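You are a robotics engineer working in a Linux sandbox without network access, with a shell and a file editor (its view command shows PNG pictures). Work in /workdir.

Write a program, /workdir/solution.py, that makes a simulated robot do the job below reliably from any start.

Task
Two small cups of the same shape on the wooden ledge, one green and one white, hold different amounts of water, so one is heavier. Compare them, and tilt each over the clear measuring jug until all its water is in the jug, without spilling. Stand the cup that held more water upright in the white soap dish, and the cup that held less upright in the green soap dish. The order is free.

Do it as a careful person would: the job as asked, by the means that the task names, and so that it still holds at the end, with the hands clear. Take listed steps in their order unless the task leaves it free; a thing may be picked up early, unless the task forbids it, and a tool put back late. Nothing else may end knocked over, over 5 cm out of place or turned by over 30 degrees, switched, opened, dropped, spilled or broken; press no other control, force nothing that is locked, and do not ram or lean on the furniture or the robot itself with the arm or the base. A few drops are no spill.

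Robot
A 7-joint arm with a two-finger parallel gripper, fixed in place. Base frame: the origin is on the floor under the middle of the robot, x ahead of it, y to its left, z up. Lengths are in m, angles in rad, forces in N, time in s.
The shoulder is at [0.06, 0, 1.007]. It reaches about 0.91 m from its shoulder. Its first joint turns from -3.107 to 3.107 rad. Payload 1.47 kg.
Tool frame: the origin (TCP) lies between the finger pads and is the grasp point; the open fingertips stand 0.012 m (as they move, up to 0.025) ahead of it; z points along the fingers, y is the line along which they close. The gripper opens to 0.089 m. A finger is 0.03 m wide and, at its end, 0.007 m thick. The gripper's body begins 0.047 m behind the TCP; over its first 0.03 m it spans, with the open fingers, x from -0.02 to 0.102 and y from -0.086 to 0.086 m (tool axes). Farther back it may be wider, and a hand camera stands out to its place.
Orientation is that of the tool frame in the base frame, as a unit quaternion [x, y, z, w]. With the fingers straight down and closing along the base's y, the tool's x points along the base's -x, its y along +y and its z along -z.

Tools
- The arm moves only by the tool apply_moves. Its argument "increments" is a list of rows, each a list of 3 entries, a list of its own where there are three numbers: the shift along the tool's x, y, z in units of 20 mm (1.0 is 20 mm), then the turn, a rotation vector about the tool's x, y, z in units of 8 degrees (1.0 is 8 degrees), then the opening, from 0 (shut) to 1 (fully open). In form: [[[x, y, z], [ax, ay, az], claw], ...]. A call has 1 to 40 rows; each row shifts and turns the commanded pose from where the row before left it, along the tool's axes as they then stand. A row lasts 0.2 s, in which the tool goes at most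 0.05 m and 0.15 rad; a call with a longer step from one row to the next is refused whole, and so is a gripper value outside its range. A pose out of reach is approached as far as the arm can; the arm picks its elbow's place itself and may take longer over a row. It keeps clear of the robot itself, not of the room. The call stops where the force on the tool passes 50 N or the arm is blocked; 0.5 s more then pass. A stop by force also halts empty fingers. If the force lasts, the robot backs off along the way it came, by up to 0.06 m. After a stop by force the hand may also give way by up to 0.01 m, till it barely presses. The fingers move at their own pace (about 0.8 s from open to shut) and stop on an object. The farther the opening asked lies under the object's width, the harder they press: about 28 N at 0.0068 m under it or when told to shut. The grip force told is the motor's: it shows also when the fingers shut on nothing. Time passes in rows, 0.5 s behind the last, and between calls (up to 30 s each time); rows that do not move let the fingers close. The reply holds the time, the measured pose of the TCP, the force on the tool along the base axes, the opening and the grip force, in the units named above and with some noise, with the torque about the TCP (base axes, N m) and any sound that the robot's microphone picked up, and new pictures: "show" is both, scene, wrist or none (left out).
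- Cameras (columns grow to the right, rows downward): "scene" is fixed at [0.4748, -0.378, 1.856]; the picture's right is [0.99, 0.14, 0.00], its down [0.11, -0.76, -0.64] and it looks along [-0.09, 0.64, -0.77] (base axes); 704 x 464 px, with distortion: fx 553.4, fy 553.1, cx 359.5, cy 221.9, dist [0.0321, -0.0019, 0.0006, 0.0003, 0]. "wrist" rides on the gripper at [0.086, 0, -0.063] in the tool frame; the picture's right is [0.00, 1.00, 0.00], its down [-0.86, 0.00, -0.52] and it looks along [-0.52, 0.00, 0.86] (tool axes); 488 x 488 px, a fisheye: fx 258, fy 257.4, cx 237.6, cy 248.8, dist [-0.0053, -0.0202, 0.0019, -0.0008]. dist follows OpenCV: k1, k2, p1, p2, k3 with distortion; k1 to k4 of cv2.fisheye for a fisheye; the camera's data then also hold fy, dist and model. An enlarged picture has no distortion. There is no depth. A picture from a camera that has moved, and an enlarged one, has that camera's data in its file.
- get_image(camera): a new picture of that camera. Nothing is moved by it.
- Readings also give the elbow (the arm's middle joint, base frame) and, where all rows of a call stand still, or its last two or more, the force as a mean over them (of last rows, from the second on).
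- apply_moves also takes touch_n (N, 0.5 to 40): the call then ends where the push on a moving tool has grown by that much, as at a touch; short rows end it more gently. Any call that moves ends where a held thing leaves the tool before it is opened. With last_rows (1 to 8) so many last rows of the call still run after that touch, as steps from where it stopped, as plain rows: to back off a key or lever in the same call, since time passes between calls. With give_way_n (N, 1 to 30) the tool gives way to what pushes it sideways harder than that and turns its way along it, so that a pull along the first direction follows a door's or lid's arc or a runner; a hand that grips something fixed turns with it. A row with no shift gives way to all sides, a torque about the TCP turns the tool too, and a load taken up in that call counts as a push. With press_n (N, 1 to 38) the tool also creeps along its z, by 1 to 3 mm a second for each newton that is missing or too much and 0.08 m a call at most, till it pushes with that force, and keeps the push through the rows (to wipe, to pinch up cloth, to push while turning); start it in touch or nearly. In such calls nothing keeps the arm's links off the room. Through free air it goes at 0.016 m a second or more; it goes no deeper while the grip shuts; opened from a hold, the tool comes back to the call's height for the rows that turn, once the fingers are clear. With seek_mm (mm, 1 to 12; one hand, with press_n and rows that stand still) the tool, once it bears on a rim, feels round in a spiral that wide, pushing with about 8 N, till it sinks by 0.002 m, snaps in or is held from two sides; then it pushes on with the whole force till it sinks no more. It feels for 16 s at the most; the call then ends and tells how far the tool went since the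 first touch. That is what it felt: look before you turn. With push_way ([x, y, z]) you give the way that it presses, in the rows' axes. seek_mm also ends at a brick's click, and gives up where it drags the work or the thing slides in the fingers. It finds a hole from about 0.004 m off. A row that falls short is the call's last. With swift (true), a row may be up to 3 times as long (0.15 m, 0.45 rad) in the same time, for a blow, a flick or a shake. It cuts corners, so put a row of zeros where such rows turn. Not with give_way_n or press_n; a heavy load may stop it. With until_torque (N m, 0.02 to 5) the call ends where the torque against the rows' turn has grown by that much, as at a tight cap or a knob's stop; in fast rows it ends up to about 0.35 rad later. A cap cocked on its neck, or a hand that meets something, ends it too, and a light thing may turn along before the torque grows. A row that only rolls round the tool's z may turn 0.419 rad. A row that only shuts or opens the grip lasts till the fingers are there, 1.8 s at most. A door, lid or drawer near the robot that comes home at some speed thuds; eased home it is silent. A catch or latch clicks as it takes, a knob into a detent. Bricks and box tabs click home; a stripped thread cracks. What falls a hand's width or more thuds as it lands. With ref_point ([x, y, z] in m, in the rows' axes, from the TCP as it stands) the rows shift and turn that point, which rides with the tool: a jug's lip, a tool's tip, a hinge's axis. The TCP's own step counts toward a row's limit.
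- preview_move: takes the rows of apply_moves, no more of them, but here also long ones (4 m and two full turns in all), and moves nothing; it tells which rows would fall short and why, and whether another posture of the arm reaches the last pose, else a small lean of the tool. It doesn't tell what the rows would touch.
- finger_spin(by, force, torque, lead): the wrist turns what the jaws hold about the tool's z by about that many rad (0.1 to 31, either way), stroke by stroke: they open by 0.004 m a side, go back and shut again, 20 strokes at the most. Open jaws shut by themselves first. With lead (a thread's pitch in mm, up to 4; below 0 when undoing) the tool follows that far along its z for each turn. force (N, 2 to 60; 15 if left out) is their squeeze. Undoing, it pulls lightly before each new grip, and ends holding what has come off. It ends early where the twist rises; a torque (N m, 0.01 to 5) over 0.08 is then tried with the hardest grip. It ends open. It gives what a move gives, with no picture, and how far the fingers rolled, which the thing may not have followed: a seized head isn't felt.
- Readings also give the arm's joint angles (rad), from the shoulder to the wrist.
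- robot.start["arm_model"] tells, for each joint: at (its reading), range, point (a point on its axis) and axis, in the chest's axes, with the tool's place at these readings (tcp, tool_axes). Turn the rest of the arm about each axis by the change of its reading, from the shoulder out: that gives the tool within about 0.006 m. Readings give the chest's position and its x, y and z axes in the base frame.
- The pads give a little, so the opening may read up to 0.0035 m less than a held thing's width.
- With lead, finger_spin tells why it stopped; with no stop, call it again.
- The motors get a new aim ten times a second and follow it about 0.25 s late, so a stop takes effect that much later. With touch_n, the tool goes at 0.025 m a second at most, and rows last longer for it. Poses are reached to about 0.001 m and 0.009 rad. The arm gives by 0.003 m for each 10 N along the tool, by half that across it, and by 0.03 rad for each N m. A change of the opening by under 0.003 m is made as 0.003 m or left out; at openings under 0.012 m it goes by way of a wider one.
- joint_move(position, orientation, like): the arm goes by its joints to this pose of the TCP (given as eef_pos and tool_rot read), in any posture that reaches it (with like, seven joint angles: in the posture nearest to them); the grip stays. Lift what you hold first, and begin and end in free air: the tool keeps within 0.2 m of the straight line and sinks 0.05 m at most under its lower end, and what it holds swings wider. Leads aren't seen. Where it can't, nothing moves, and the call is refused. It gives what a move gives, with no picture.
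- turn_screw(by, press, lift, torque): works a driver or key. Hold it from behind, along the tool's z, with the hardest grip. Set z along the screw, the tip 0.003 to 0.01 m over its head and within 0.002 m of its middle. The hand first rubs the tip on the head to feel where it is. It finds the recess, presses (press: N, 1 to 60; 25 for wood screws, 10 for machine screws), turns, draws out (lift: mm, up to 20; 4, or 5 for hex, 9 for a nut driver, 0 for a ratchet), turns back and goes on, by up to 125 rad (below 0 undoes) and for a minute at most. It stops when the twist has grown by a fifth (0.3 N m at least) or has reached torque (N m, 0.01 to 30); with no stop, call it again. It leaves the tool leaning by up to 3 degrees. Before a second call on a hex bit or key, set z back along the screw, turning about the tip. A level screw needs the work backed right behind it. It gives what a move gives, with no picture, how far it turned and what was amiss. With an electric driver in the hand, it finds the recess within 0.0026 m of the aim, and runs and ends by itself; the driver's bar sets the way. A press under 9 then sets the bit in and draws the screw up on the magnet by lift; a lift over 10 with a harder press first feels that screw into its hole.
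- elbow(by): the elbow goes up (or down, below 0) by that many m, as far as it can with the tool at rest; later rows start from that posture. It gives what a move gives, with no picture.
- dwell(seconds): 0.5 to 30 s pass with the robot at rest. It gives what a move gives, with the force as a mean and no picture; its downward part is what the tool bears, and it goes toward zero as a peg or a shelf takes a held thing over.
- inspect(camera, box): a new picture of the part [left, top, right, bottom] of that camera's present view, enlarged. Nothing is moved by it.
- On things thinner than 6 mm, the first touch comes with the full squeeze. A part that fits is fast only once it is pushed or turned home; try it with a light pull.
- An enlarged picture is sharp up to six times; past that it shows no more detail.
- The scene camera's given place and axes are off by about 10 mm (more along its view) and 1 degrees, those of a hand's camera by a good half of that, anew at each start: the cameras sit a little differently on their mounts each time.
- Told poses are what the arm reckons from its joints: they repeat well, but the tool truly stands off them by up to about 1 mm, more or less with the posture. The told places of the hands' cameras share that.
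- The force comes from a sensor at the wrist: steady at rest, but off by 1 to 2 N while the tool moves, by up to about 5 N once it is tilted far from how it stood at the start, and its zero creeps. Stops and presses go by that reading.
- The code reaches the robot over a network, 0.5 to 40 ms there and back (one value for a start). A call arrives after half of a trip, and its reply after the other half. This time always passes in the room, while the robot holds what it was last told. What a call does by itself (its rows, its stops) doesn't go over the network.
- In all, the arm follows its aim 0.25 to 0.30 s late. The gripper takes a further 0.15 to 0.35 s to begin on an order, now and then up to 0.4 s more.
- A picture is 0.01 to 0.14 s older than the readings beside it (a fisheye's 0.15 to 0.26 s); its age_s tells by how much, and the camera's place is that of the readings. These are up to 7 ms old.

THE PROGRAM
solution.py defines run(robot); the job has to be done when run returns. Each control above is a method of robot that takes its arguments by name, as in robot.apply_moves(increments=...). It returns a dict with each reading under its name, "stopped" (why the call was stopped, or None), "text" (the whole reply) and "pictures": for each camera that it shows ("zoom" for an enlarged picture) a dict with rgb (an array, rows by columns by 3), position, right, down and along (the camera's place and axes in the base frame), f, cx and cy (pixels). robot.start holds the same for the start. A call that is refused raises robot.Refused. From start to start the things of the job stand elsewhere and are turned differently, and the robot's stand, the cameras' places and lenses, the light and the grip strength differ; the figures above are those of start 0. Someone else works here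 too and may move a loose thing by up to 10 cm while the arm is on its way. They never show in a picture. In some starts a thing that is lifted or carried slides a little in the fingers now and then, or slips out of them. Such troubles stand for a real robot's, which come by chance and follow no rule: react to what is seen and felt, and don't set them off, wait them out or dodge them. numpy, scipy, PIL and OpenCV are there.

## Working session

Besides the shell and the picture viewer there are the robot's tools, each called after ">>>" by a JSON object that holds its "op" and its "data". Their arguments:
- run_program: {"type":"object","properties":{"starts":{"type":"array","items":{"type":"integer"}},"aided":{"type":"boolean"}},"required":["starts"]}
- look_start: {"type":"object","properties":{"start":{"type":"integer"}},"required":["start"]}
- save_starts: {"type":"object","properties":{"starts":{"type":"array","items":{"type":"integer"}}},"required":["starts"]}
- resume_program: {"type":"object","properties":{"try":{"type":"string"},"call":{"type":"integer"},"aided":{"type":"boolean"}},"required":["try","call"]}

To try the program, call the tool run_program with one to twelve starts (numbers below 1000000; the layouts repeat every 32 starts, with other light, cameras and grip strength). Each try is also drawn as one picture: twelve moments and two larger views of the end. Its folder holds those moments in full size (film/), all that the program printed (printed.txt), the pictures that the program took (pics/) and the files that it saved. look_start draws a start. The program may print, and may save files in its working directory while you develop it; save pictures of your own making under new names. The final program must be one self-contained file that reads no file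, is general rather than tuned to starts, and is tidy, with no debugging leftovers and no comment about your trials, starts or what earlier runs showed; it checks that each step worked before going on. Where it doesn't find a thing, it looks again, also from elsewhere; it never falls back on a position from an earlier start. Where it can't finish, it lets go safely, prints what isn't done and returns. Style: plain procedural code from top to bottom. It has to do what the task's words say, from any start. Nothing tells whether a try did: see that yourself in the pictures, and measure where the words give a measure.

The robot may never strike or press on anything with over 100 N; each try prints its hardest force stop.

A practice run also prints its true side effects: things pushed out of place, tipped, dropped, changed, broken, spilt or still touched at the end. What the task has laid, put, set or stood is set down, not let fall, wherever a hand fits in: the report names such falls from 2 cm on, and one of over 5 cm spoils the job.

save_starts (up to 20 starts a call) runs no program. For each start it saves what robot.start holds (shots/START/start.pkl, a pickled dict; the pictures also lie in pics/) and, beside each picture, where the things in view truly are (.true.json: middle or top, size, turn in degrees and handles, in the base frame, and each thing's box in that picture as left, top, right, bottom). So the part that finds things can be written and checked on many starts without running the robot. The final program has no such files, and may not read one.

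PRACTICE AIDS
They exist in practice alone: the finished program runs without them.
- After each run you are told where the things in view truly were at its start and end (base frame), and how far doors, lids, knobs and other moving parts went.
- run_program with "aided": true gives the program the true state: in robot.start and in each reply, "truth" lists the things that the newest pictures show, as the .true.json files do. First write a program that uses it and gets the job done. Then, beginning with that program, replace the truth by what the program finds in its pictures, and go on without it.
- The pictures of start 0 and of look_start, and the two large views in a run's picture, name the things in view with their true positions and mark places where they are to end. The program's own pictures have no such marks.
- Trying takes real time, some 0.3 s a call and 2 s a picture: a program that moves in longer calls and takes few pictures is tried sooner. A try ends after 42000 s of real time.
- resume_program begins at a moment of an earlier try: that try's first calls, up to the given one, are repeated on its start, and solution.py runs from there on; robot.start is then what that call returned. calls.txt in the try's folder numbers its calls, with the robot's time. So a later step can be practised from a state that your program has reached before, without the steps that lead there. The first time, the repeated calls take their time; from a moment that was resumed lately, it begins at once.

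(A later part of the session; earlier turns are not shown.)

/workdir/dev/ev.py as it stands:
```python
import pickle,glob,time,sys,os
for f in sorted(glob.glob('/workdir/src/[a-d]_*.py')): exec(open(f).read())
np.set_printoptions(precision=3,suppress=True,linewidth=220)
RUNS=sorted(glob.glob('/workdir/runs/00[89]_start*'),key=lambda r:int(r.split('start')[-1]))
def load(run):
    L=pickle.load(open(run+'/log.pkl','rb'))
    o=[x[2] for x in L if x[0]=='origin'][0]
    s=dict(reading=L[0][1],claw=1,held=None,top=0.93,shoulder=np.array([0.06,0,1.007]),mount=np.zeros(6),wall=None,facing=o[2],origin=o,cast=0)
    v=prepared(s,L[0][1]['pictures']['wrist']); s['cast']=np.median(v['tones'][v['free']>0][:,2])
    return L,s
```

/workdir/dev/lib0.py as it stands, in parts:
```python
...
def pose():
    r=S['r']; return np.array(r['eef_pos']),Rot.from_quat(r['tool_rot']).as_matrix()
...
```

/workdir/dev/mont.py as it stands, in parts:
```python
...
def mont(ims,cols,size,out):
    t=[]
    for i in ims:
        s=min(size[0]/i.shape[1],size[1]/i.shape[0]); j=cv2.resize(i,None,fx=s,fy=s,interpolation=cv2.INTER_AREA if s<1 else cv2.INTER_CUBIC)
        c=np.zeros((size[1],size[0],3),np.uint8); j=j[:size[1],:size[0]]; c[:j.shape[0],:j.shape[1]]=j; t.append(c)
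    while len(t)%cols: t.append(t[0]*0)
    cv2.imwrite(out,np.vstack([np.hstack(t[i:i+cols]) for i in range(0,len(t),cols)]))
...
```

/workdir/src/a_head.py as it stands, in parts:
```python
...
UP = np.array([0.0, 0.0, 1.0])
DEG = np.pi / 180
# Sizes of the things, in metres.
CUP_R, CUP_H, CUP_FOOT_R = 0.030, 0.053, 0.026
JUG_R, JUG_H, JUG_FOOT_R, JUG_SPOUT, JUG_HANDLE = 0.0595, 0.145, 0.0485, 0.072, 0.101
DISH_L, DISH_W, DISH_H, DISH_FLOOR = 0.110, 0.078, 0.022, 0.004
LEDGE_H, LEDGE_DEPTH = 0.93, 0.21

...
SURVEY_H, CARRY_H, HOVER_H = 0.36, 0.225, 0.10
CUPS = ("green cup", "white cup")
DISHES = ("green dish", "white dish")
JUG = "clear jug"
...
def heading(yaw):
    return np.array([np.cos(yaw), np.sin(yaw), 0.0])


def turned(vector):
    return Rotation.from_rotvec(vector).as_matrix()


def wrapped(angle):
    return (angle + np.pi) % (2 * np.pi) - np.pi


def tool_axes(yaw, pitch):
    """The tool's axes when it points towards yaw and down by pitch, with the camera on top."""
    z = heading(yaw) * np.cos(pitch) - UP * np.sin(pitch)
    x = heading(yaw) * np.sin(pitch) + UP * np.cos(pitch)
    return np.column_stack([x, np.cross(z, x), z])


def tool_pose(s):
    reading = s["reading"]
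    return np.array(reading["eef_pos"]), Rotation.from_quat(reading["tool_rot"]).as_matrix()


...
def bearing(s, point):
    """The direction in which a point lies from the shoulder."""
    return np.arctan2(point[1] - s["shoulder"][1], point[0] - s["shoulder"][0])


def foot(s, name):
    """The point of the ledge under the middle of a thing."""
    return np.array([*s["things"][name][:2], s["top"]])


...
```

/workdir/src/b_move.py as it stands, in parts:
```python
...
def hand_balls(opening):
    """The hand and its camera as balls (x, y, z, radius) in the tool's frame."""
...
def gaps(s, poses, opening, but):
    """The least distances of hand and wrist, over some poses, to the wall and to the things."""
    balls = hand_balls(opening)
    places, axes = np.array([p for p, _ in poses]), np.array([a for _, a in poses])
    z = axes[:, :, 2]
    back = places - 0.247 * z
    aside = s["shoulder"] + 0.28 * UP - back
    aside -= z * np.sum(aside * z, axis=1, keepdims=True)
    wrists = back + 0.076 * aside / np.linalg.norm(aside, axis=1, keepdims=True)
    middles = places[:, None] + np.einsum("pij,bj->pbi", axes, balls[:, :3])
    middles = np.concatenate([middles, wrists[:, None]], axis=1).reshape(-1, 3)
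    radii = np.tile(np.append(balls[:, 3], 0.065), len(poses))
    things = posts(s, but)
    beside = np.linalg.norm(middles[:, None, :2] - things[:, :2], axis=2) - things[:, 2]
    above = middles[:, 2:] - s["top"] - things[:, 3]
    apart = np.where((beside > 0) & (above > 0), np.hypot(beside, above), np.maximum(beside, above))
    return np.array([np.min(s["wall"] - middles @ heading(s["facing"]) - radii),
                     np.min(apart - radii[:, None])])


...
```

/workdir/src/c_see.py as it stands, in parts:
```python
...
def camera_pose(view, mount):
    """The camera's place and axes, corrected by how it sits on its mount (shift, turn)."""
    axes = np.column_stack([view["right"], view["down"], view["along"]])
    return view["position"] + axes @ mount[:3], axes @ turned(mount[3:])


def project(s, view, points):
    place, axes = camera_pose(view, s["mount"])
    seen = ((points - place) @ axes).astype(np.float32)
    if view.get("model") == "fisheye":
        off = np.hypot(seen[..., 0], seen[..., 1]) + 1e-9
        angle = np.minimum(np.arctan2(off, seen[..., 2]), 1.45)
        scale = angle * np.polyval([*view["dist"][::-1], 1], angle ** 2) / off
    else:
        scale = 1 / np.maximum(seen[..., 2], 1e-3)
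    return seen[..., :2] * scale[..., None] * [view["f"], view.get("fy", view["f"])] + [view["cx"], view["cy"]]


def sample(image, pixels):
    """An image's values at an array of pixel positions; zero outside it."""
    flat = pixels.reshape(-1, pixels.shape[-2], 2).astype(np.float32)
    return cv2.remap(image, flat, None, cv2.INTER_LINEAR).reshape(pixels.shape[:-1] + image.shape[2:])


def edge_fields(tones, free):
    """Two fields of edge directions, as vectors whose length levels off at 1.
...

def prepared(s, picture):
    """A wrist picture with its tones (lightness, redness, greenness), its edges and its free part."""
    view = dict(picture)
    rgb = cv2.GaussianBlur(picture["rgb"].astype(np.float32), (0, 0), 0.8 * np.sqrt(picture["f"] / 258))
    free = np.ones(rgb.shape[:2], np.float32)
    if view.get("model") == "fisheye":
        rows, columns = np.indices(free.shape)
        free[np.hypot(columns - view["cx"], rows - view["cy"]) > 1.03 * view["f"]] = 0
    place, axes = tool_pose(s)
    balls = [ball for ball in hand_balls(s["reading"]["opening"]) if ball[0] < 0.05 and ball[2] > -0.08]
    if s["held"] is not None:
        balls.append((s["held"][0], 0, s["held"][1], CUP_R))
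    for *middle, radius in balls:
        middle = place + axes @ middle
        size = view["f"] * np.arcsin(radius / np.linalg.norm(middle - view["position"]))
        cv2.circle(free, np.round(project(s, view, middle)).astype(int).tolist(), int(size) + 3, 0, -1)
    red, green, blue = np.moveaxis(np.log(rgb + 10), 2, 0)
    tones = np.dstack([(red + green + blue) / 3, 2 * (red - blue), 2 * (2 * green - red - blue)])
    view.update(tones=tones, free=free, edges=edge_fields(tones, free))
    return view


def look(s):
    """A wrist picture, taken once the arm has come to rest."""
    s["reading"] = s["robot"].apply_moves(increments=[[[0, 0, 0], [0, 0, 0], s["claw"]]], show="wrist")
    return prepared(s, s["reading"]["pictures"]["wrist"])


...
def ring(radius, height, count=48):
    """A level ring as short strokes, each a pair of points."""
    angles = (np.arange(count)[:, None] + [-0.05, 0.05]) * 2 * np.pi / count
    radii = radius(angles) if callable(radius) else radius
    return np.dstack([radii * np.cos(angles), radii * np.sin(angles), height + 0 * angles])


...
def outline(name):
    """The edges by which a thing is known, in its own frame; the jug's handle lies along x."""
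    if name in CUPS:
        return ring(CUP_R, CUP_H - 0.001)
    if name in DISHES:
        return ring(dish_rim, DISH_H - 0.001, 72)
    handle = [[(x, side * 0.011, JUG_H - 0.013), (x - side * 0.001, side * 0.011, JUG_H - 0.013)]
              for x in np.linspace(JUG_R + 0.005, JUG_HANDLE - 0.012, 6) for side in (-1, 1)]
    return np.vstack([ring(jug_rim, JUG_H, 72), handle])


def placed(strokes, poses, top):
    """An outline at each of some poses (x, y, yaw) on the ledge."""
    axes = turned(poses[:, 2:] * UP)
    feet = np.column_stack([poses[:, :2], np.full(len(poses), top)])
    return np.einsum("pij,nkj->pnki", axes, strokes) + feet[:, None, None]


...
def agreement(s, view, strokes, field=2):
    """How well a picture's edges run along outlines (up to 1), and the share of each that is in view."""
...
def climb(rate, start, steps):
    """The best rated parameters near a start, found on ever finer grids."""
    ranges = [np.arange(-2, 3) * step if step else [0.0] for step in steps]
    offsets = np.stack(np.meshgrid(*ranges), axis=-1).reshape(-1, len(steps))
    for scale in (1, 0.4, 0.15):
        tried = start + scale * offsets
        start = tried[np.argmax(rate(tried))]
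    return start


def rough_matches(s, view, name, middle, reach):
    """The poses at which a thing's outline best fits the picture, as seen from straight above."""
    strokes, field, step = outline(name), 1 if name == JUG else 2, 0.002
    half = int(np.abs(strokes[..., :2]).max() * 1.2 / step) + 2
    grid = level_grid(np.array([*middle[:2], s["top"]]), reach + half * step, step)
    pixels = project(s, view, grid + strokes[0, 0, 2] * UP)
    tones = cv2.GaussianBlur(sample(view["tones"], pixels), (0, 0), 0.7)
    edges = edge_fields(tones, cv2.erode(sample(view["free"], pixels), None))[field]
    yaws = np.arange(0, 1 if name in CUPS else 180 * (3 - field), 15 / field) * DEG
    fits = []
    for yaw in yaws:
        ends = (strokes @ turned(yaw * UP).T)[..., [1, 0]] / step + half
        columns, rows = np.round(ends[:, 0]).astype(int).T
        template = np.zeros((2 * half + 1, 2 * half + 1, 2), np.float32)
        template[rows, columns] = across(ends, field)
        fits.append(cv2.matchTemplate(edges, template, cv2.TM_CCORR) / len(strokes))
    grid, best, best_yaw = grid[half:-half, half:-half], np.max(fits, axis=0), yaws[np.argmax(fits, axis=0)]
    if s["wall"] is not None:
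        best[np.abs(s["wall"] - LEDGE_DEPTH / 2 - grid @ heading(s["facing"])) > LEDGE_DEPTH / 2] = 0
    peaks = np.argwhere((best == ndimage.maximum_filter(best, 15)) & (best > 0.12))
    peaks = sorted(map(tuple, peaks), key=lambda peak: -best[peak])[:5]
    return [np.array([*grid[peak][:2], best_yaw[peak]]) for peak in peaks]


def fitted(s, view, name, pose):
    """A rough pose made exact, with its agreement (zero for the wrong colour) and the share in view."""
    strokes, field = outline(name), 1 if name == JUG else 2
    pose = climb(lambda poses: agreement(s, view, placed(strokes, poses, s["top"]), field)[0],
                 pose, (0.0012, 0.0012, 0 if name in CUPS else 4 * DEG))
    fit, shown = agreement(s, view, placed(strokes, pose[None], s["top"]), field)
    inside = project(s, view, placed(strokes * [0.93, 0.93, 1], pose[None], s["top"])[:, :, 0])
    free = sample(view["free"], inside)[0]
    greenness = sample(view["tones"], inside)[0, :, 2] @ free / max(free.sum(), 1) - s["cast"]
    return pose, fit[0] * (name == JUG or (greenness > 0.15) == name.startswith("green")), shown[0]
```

View /tmp/m.png

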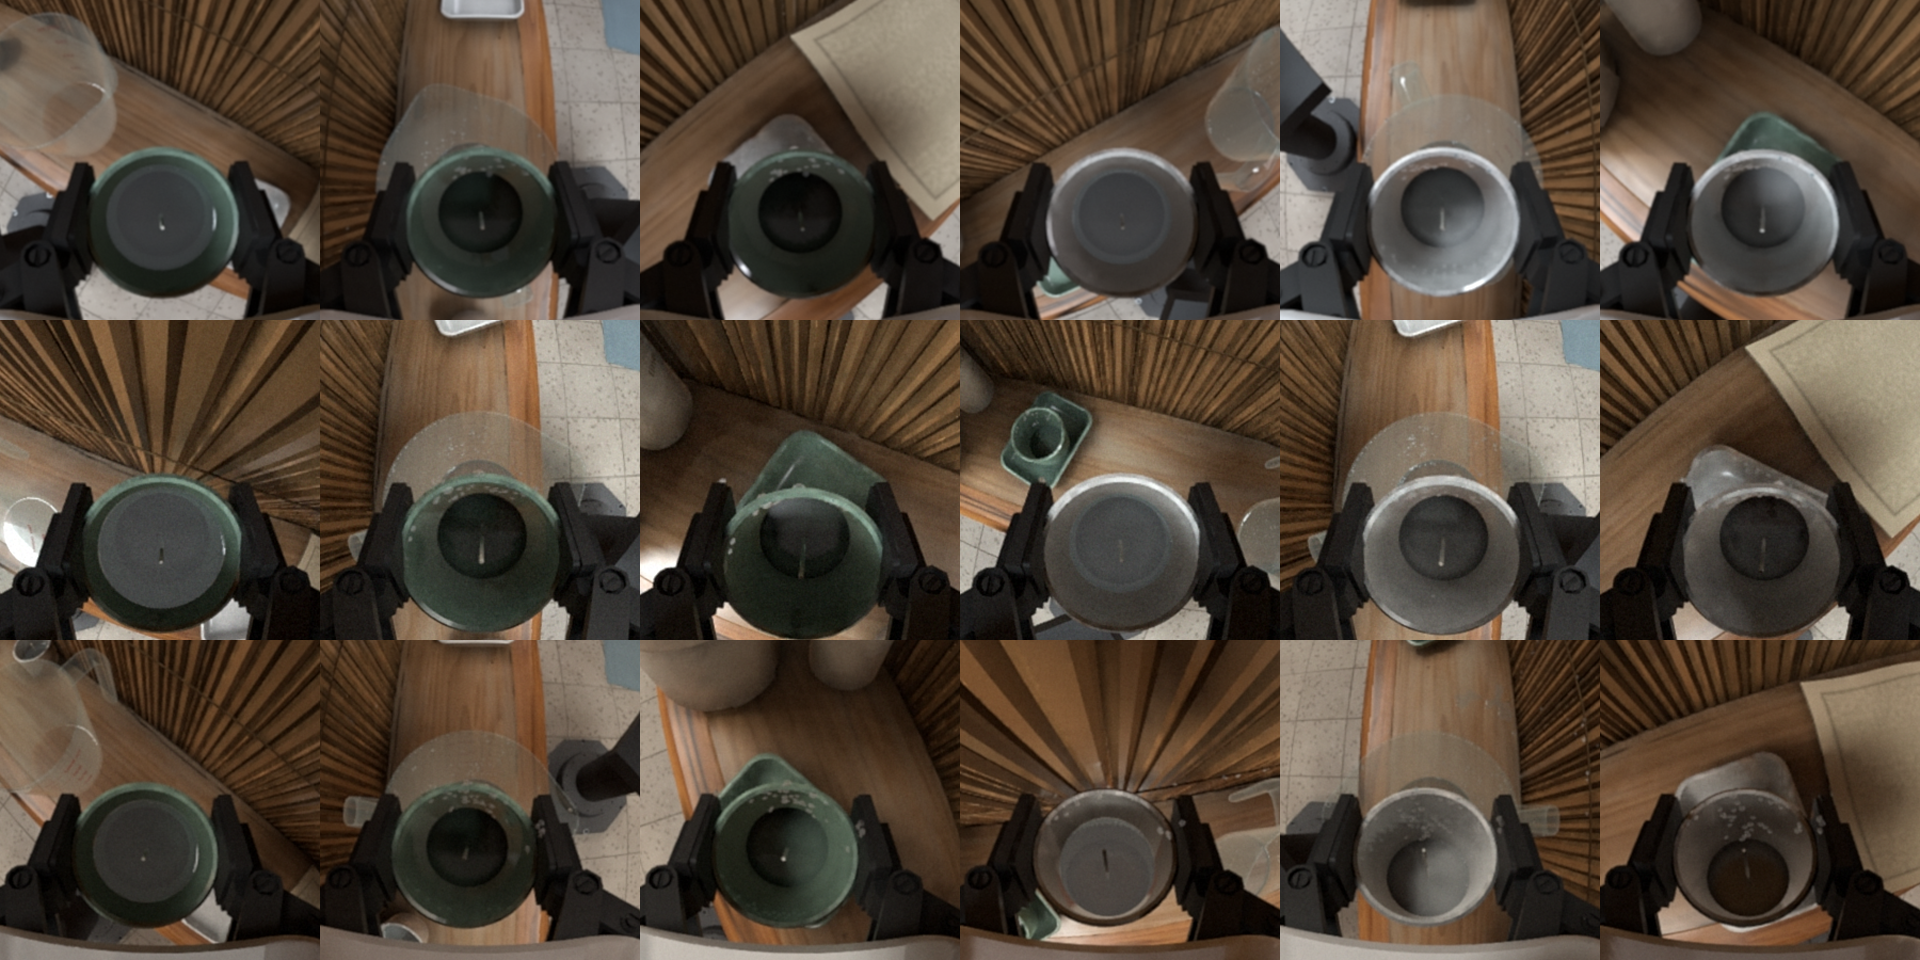

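```bash
cd /workdir && python3 - <<'E'
s=open('src/c_see.py').read()
a=s.index('def prepared'); b=s.index('def look(')
s=s[:a]+'''def free_part(s, view):
    """The part of a wrist picture that is neither outside the lens's circle nor hidden by the hand."""
    rows, columns = np.indices(view["rgb"].shape[:2])
    free = (np.hypot(columns - view["cx"], rows - view["cy"]) < 1.03 * view["f"]).astype(np.float32)
    place, axes = tool_pose(s)
    balls = [ball for ball in hand_balls(s["reading"]["opening"]) if ball[0] < 0.05 and ball[2] > -0.08]
    if s["held"] is not None:
        balls.append((s["held"][0], 0, s["held"][1], CUP_R))
    for *middle, radius in balls:
        middle = place + axes @ middle
        size = view["f"] * np.arcsin(radius / np.linalg.norm(middle - camera_pose(view, s["mount"])[0]))
        cv2.circle(free, np.round(project(s, view, middle)).astype(int).tolist(), int(size) + 4, 0, -1)
    return free


def prepared(s, picture):
    """A picture with its tones (lightness, redness, greenness), its free part and its edges."""
    rgb = cv2.GaussianBlur(picture["rgb"].astype(np.float32), (0, 0), 0.8 * np.sqrt(picture["f"] / 258))
    red, green, blue = np.moveaxis(np.log(rgb + 10), 2, 0)
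    tones = np.dstack([(red + green + blue) / 3, 2 * (red - blue), 2 * (2 * green - red - blue)])
    free = free_part(s, picture) if picture.get("model") == "fisheye" else np.ones_like(red)
    return dict(picture, tones=tones, free=free, edges=edge_fields(tones, free))


'''+s[b:]
a=s.index('    handle = [[(x'); b=s.index('def placed')
s=s[:a]+'''    sides = [[(x, side * 0.011, JUG_H - 0.013), (x - side * 0.001, side * 0.011, JUG_H - 0.013)]
             for x in np.linspace(JUG_R + 0.005, JUG_HANDLE - 0.012, 10) for side in (-1, 1)]
    return np.vstack([ring(jug_rim, JUG_H, 72), sides])


'''+s[b:]
open('src/c_see.py','w').write(s)
s=open('src/a_head.py').read()
s=s.replace('JUG_R, JUG_H, JUG_FOOT_R, JUG_SPOUT, JUG_HANDLE = 0.0595, 0.145, 0.0485, 0.072, 0.101','JUG_R, JUG_H, JUG_SPOUT, JUG_HANDLE = 0.0605, 0.145, 0.073, 0.101').replace('0.93, 0.21','0.93, 0.2')
s=s.replace('CUP_R, CUP_H, CUP_FOOT_R = 0.030, 0.053, 0.026','CUP_R, CUP_H, CUP_MOUTH_R, CUP_FLOOR_R, CUP_DEPTH = 0.0298, 0.053, 0.0267, 0.0228, 0.044')
open('src/a_head.py','w').write(s)
E
cat > src/d_find.py <<'E'
# ---------------------------------------------------------------- the first survey

def sightings(s, view, name, middle, reach):
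    """The poses near a point at which a picture shows a thing, each with its agreement, the best first."""
    tried = [fitted(s, view, name, pose) for pose in rough_matches(s, view, name, middle, reach)]
    return sorted([(pose, fit) for pose, fit, shown in tried if fit > 0.5 and shown > 0.6], key=lambda t: -t[1])


def mark(s, view, name, pose):
    """A record of where a picture shows the middle of a thing's rim."""
    return view, project(s, view, np.array([*pose[:2], s["top"] + outline(name)[0, 0, 2]]))


def gather(s, views, view):
    """Add a picture to the others, and take each cup and dish to stand where most of them show it."""
    view["seen"] = {name: sightings(s, view, name, view["position"], 0.6) for name in CUPS + DISHES}
    views.append(view)
    for name in CUPS + DISHES:
        seen = [(view, pose, fit) for view in views for pose, fit in view["seen"][name]]
        groups = [[other for other in seen if apart(one[1], other[1]) < 0.04] for one in seen]
        group = max(groups, key=lambda group: sum(fit for _, _, fit in group), default=[])
        if len(group) > 1:
            s["things"][name] = group[-1][1]
            s["marks"][name] = [mark(s, view, name, pose) for view, pose, _ in group]


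def calibrate(s):
    """Work out the camera's seat, the ledge's height and the things' places that suit all marks best."""
    names = list(s["marks"])
    usual = np.concatenate([np.zeros(6), [LEDGE_H], *[s["things"][name][:2] for name in names]])
    spread = np.array([0.005, 0.005, 0.01] + [0.6 * DEG] * 3 + [0.004] * (1 + 2 * len(names)))

    def misses(values):
        scaled = usual + spread * values
        s["mount"], s["top"] = scaled[:6], scaled[6]
        out = [values[:7]]
        for name, place in zip(names, scaled[7:].reshape(-1, 2)):
            s["things"][name] = np.array([*place, s["things"][name][2]])
            out += [(mark(s, view, name, place)[1] - pixel) / 0.5 for view, pixel in s["marks"][name]]
        return np.concatenate(out)

    misses(optimize.least_squares(misses, np.zeros(len(usual)), loss="soft_l1").x)


def row_middle(s):
    return np.mean([foot(s, name) for name in s["things"]], axis=0)


def find_wall(s, view, facings):
    """The direction in which the wall lies, from the ledge's long edges, and its distance that way."""
    middle, depths, widths = row_middle(s), np.arange(-0.25, 0.2, 0.001), np.arange(-0.3, 0.3, 0.005)
    steps = []
    for facing in facings:
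        grid = middle + depths[:, None, None] * heading(facing) + widths[:, None] * heading(facing + 90 * DEG)
        tones = sample(view["tones"], project(s, view, grid))
        steps.append(np.gradient(np.mean(tones[..., 1] - tones[..., 0], axis=1)))
    best = np.argmax(np.max(steps, axis=1))
    return facings[best], middle @ heading(facings[best]) + depths[np.argmax(steps[best] * (depths > 0.02))]


def find_tall(s, views):
    """Thin cylinders over the spots of the ledge above which no picture shows anything but pale stuff."""
    ahead, left = heading(s["facing"]), heading(s["facing"] + 90 * DEG)
    depths = s["wall"] - np.arange(0.005, LEDGE_DEPTH, 0.005)
    widths = row_middle(s) @ left + np.arange(-0.5, 0.5, 0.005)
    grid = depths[:, None, None] * ahead + widths[:, None] * left + s["top"] * UP
    columns = grid + np.arange(0, 0.2, 0.003)[:, None, None, None] * UP
    redness = np.max([sample((view["tones"][..., 1] - s["grey"][1]) * view["free"], project(s, view, columns))
                      for view in views], axis=(0, 1))
    pale = ndimage.binary_opening(redness < 0.6 * np.median(redness), iterations=3)
    pale &= apart(grid, foot(s, JUG)) > JUG_HANDLE
    return [(x, y, 0.018, SURVEY_H) for x, y, _ in grid[pale & ~ndimage.binary_erosion(pale)]]


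# ---------------------------------------------------------------- looking into a cup

def close_up(s, view, rim):
    """An enlarged picture of what lies round a cup's rim."""
    pixels = project(s, view, rim + ring(1.5 * CUP_R, 0)[:, 0]).clip(0, np.array(view["free"].shape[::-1]) - 1)
    box = np.concatenate([pixels.min(axis=0), pixels.max(axis=0)]).astype(int).tolist()
    return prepared(s, s["robot"].inspect(camera="wrist", box=box)["pictures"]["zoom"])


def fit_cup(s, view, rim, axes, most_tilt):
    """The middle of a cup's rim, its tilt about the y of its supposed axes, and how well that fits."""
    strokes = np.vstack([ring(CUP_R, -0.001, 32), ring((CUP_R + CUP_MOUTH_R) / 2, 0, 32),
                         ring(CUP_MOUTH_R, -0.001, 32), ring(CUP_FLOOR_R, -CUP_DEPTH, 64)])

    def rate(tried, count=len(strokes)):
        tilted = np.einsum("pij,nkj->pnki", axes @ turned(tried[:, 3:] * [0, 1, 0]), strokes[:count], optimize=True)
        return agreement(s, view, tilted + (rim + tried[:, :3] @ axes.T)[:, None, None])[0]

    tried = combinations(np.arange(-0.009, 0.0091, 0.0005), np.arange(-0.003, 0.0031, 0.0005),
                         np.arange(-0.015, 0.0091, 0.0015), [0.0])
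    best = tried[np.argmax(rate(tried, 96))]
    tried = best + combinations(np.arange(-0.002, 0.0021, 0.0005), [0.0], np.arange(-0.004, 0.0041, 0.001),
                                np.arange(-most_tilt, most_tilt + 0.01, DEG))
    best = climb(rate, tried[np.argmax(rate(tried))], (0.0002, 0.0002, 0.0005, min(most_tilt, 0.5 * DEG)))
    return rim + axes @ best[:3], best[3], rate(best[None], 96)[0]


def water_depth(s, view, rim):
    """The height over an upright cup's floor of the clearest line round its inner wall, and how clear it is."""
    depths = np.arange(-0.004, CUP_DEPTH - 0.005, 0.0005)
    radii = CUP_FLOOR_R + (CUP_MOUTH_R - CUP_FLOOR_R) * depths / CUP_DEPTH
    wall = rim + np.array([ring(radius, depth - CUP_DEPTH, 128)[:, 0] for radius, depth in zip(radii, depths)])
    slopes = ndimage.gaussian_filter(sample(view["tones"], project(s, view, wall)), (2, 3, 0), order=(1, 0, 0),
                                     mode=("nearest", "wrap", "nearest"))
    lines = np.median(np.linalg.norm(slopes, axis=2), axis=1)
    return depths[np.argmax(lines)], lines.max() / np.median(lines)


E
python3 - <<'E'
s=open('/workdir/src/a_head.py').read()
s=s.replace('def tool_axes','''def apart(one, other):
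    """The level distance between places."""
    return np.linalg.norm(one[..., :2] - other[..., :2], axis=-1)


def combinations(*ranges):
    return np.stack(np.meshgrid(*ranges), axis=-1).reshape(-1, len(ranges))


def tool_axes''')
open('/workdir/src/a_head.py','w').write(s)
s=open('/workdir/src/c_see.py').read()
s=s.replace('''    ranges = [np.arange(-2, 3) * step if step else [0.0] for step in steps]
    offsets = np.stack(np.meshgrid(*ranges), axis=-1).reshape(-1, len(steps))
''','''    offsets = combinations(*[np.arange(-2, 3) * step if step else [0.0] for step in steps])
''').replace("seen = ((points - place) @ axes).astype(np.float32)","seen = (points - place) @ axes")
open('/workdir/src/c_see.py','w').write(s)
s=open('/workdir/src/b_move.py').read()
s=s.replace("apart = np.where","away = np.where").replace("np.min(apart - radii","np.min(away - radii")
open('/workdir/src/b_move.py','w').write(s)
s=open('/workdir/dev/ev.py').read().replace("s['cast']=np.median(v['tones'][v['free']>0][:,2])","s['grey']=np.median(v['tones'][v['free']>0],axis=0); s['things']={}; s['marks']={}"); open('/workdir/dev/ev.py','w').write(s)
s=open('/workdir/src/c_see.py').read().replace('s["cast"]','s["grey"][2]'); open('/workdir/src/c_see.py','w').write(s)
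E
cd dev; cat > t7.py <<'E'
exec(open('ev.py').read()); from mont import mont
M={}; ims=[]
for run in RUNS:
    L,s=load(run); V=[]; n0,u0,f=s['origin']; t0=time.time()
    for i,(tag,r,th,held) in enumerate(L[:5]):
        s['reading']=r; v=prepared(s,r['pictures']['wrist'])
        if i==0:
            T=v['tones'][v['free']>0]; s['grey']=np.median(T[T[:,0]>np.percentile(T[:,0],80)],axis=0)
        gather(s,V,v)
        if i==1:
            fa,w=find_wall(s,v,bearing(s,row_middle(s))+np.arange(-80,80,1.5)*DEG)
            print(run[-7:],s['grey'],'boot',{k:round(apart(p,th[k])*1000) for k,p in s['things'].items()},round((fa-f)/DEG,1),round(w-n0,3))
    calibrate(s); s['facing'],s['wall']=find_wall(s,V[3],fa+np.arange(-5,5,0.2)*DEG)
    c=sightings(s,V[3],JUG,row_middle(s),0.3); s['things'][JUG]=c[0][0]
    print('    ',{k:(len(s['marks'].get(k,[])),round(apart(p,th[k])*1000,1).item()) for k,p in s['things'].items()},round((s['facing']-f)/DEG,1),round(s['wall']-n0,3),round(s['top'],4),'jug',round(wrapped(c[0][0][2]-th[JUG][2])/DEG),np.array([x[1] for x in c]),round(time.time()-t0,1))
    T=find_tall(s,V); a=np.zeros((150,600,3),np.uint8); n=heading(f); u=np.cross(UP,n)
    for x,y,r,h in T: cv2.circle(a,(int((0.45-(u@[x,y,0]-u0))*500),int((0.65-(n@[x,y,0]-n0))*500)),int(r*500),(0,0,255),-1)
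    for A,B,r in ((0.574,0.264,0.03),(0.457,0.278,0.056),(0.479,0.295,0.056)): cv2.circle(a,(int((0.45-B)*500),int((0.65-A)*500)),int(r*500),(255,255,255),1)
    ims.append(a); M[run]=(s['mount'],s['top'])
mont(ims,3,(600,150),'/tmp/m.png'); pickle.dump(M,open('mounts2.pkl','wb'))
E
python3 t7.py
```

```text
_start1 [5.364 0.246 0.008] boot {'green cup': 10, 'white cup': 17, 'green dish': 17, 'white dish': 12} 0.3 0.591
     {'green cup': (4, 0.6), 'white cup': (4, 0.5), 'green dish': (4, 0.4), 'white dish': (4, 1.5), 'clear jug': (0, 0.5)} 0.1 0.606 0.9282 jug 0 [0.816] 8.0
_start2 [ 5.133  0.349 -0.047] boot {'green cup': 11, 'green dish': 4, 'white dish': 11} -0.3 0.616
     {'green cup': (4, 2.8), 'green dish': (5, 1.7), 'white dish': (4, 1.2), 'white cup': (3, 2.0), 'clear jug': (0, 0.7)} 0.3 0.607 0.9293 jug 0 [0.749] 8.4
_start3 [5.141 0.306 0.012] boot {'green cup': 12, 'white cup': 12, 'white dish': 9} -0.0 0.619
     {'green cup': (4, 3.8), 'white cup': (4, 4.0), 'white dish': (4, 2.8), 'green dish': (3, 4.1), 'clear jug': (0, 2.7)} -0.0 0.608 0.9279 jug -1 [0.806] 8.3
_start4 [ 5.096  0.15  -0.014] boot {'green cup': 2, 'white cup': 3, 'green dish': 3, 'white dish': 4} 2.3 0.605
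     {'green cup': (4, 1.0), 'white cup': (4, 1.6), 'green dish': (4, 1.1), 'white dish': (4, 0.4), 'clear jug': (0, 0.6)} 0.1 0.608 0.9294 jug 0 [0.788] 8.1
_start5 [ 5.264  0.117 -0.003] boot {'green cup': 19, 'white cup': 13, 'green dish': 8, 'white dish': 19} 0.3 0.621
     {'green cup': (5, 1.4), 'white cup': (5, 2.8), 'green dish': (4, 1.5), 'white dish': (4, 1.8), 'clear jug': (0, 0.1)} 0.3 0.608 0.9301 jug 0 [0.801] 8.2
_start6 [5.021 0.234 0.039] boot {'white cup': 12, 'green cup': 24, 'green dish': 10} 9.2 0.615
     {'white cup': (5, 0.5), 'green cup': (4, 1.2), 'green dish': (4, 1.3), 'white dish': (3, 1.7), 'clear jug': (0, 1.1)} 4.2 0.6 0.9299 jug -1 [0.814] 8.2
_start7 [5.243 0.211 0.058] boot {'green cup': 7, 'white cup': 5, 'green dish': 5, 'white dish': 5} -0.3 0.614
     {'green cup': (5, 3.0), 'white cup': (4, 2.3), 'green dish': (5, 1.5), 'white dish': (4, 1.0), 'clear jug': (0, 2.3)} 0.1 0.608 0.9279 jug -129 [0.57] 8.1
_start8 [5.026 0.39  0.046] boot {'green cup': 14, 'white cup': 7, 'green dish': 8, 'white dish': 10} -0.6 0.598
     {'green cup': (4, 2.5), 'white cup': (5, 3.5), 'green dish': (4, 2.5), 'white dish': (4, 2.4), 'clear jug': (0, 2.2)} 0.2 0.606 0.9307 jug -1 [0.734] 8.0
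_start9 [4.983 0.378 0.049] boot {'green cup': 7, 'white cup': 1, 'green dish': 4, 'white dish': 6} -0.1 0.61
     {'green cup': (5, 2.2), 'white cup': (4, 2.3), 'green dish': (4, 1.9), 'white dish': (4, 3.6), 'clear jug': (0, 2.2)} 0.1 0.605 0.9313 jug 0 [0.665] 7.7
start12 [5.079 0.088 0.024] boot {'white dish': 5, 'green cup': 3, 'white cup': 4, 'green dish': 9} 0.8 0.612
     {'white dish': (4, 2.4), 'green cup': (4, 4.4), 'white cup': (5, 3.8), 'green dish': (4, 1.0), 'clear jug': (0, 2.6)} 0.2 0.617 0.9266 jug 165 [0.514] 7.8
start15 [ 5.181  0.124 -0.054] boot {'white cup': 9, 'green dish': 7} -0.5 0.615
     {'white cup': (5, 1.7), 'green dish': (4, 1.9), 'green cup': (4, 1.7), 'white dish': (2, 2.5), 'clear jug': (0, 1.9)} -0.1 0.607 0.9304 jug 0 [0.748] 8.2
```

View /tmp/m.png

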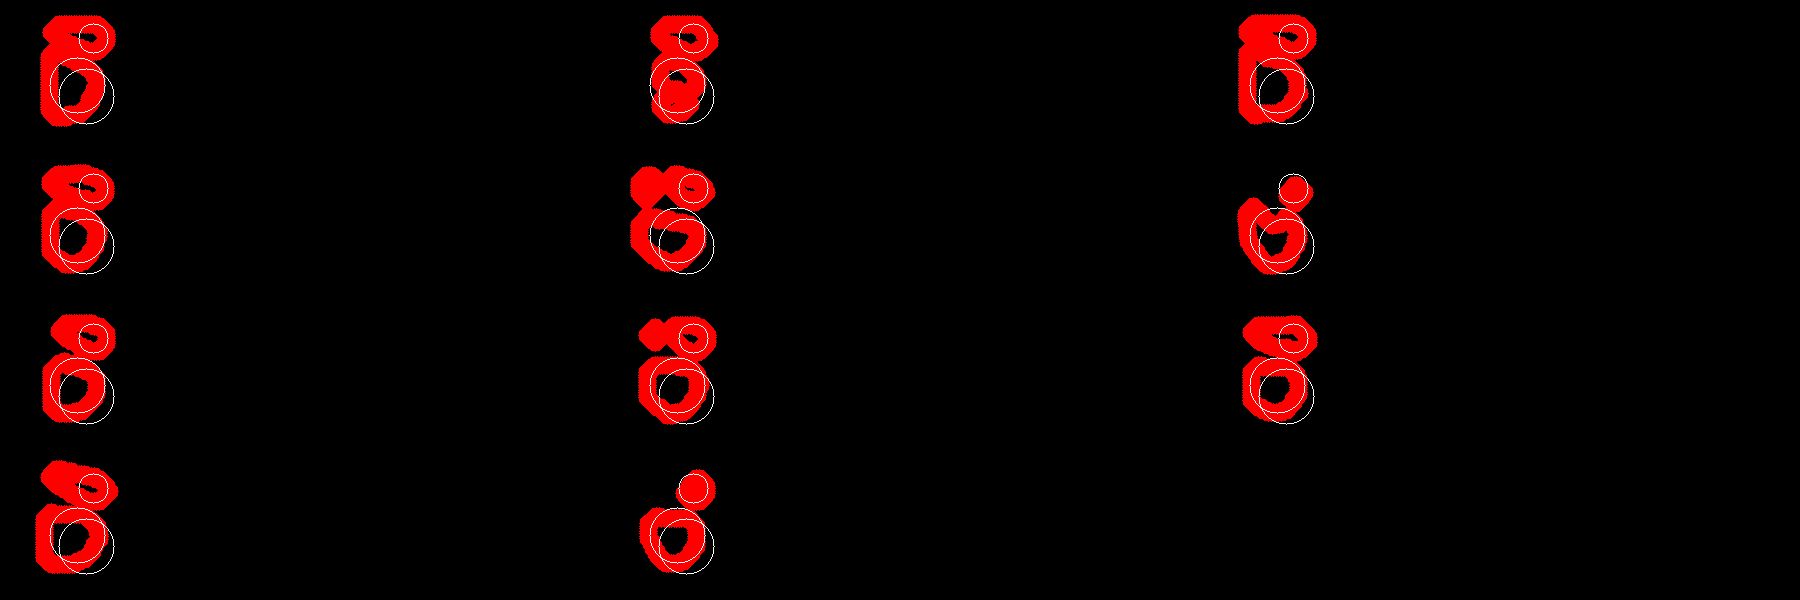

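```bash
cd /workdir && python3 - <<'E'
s=open('src/c_see.py').read()
s=s.replace("yaws = np.arange(0, 1 if name in CUPS else 180 * (3 - field), 15 / field) * DEG","yaws = np.arange(0, 1 if name in CUPS else 180 if name in DISHES else 360, 4) * DEG")
open('src/c_see.py','w').write(s)
s=open('src/d_find.py').read()
s=s.replace('''        steps.append(np.gradient(np.mean(tones[..., 1] - tones[..., 0], axis=1)))''','''        steps.append(np.median(ndimage.gaussian_filter1d(tones[..., 1] - tones[..., 0], 2, 0, order=1), axis=1))''').replace("(x, y, 0.018, SURVEY_H)","(x, y, 0.028, SURVEY_H)")
open('src/d_find.py','w').write(s)
E
cd dev; sed -i 's/np.arange(-5,5,0.2)/np.arange(-10,10,0.2)/' t7.py; python3 t7.py | sed 's/{[^}]*}//'; cat > t8.py <<'E'
exec(open('ev.py').read())
M=pickle.load(open('mounts2.pkl','rb')); Z=[]
for run in RUNS:
    L,s=load(run); s['mount'],s['top']=M[run]
    for i,(tag,r,th,held) in enumerate(L[2:5]):
        s['reading']=r; v=prepared(s,r['pictures']['wrist'])
        for nm in DISHES:
            if apart(v['position'],th[nm])<0.33: Z.append((dict(s),v,nm,th[nm]))
for DISH_L,DISH_W,p in [(l,w,p) for l in (0.108,0.11,0.112) for w in (0.076,0.078,0.08) for p in (8,10,14)]:
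    def dish_rim(a): return ((2*np.cos(a)/DISH_L)**p+(2*np.sin(a)/DISH_W)**p)**(-1/p)
    F=np.array([fitted(s,v,nm,P)[1] for s,v,nm,P in Z]); print(DISH_L,DISH_W,p,F.mean().round(3),F.min().round(2),end=' | ')
E
python3 t8.py
```

```text
_start1 [5.364 0.246 0.008] boot  0.3 0.592
      0.1 0.606 0.9283 jug 0 [0.815] 13.3
_start2 [ 5.133  0.349 -0.047] boot  -0.3 0.617
      0.3 0.607 0.929 jug 0 [0.749] 13.4
_start3 [5.141 0.306 0.012] boot  -0.0 0.618
      -0.0 0.608 0.9279 jug -1 [0.805] 12.9
_start4 [ 5.096  0.15  -0.014] boot  0.8 0.606
      0.2 0.607 0.9294 jug 0 [0.789] 13.2
_start5 [ 5.264  0.117 -0.003] boot  0.3 0.62
      0.3 0.608 0.9299 jug 0 [0.801] 13.0
_start6 [5.021 0.234 0.039] boot  9.2 0.589
      0.2 0.605 0.9299 jug 0 [0.814] 12.9
_start7 [5.243 0.211 0.058] boot  -0.3 0.614
      0.1 0.608 0.9279 jug 0 [0.733] 12.6
_start8 [5.026 0.39  0.046] boot  -0.6 0.598
      0.2 0.605 0.9311 jug -1 [0.732] 13.0
_start9 [4.983 0.378 0.049] boot  1.4 0.608
      0.2 0.605 0.931 jug 1 [0.671] 13.2
start12 [5.079 0.088 0.024] boot  0.8 0.612
      0.4 0.617 0.9267 jug 0 [0.598] 13.5
start15 [ 5.181  0.124 -0.054] boot  -0.5 0.614
      0.1 0.606 0.9306 jug -1 [0.748] 14.1
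0.108 0.076 8 0.829 0.79 | 0.108 0.076 10 0.821 0.78 | 0.108 0.076 14 0.807 0.76 | 0.108 0.078 8 0.847 0.81 | 0.108 0.078 10 0.837 0.79 | 0.108 0.078 14 0.821 0.76 | 0.108 0.08 8 0.852 0.81 | 0.108 0.08 10 0.839 0.78 | 0.108 0.08 14 0.819 0.75 | 0.11 0.076 8 0.835 0.78 | 0.11 0.076 10 0.826 0.77 | 0.11 0.076 14 0.809 0.74 | 0.11 0.078 8 0.854 0.79 | 0.11 0.078 10 0.843 0.77 | 0.11 0.078 14 0.824 0.74 | 0.11 0.08 8 0.859 0.79 | 0.11 0.08 10 0.845 0.77 | 0.11 0.08 14 0.823 0.73 | 0.112 0.076 8 0.835 0.76 | 0.112 0.076 10 0.824 0.74 | 0.112 0.076 14 0.804 0.71 | 0.112 0.078 8 0.853 0.77 | 0.112 0.078 10 0.839 0.74 | 0.112 0.078 14 0.818 0.71 | 0.112 0.08 8 0.857 0.76 | 0.112 0.08 10 0.841 0.73 | 0.112 0.08 14 0.817 0.72 | 
```

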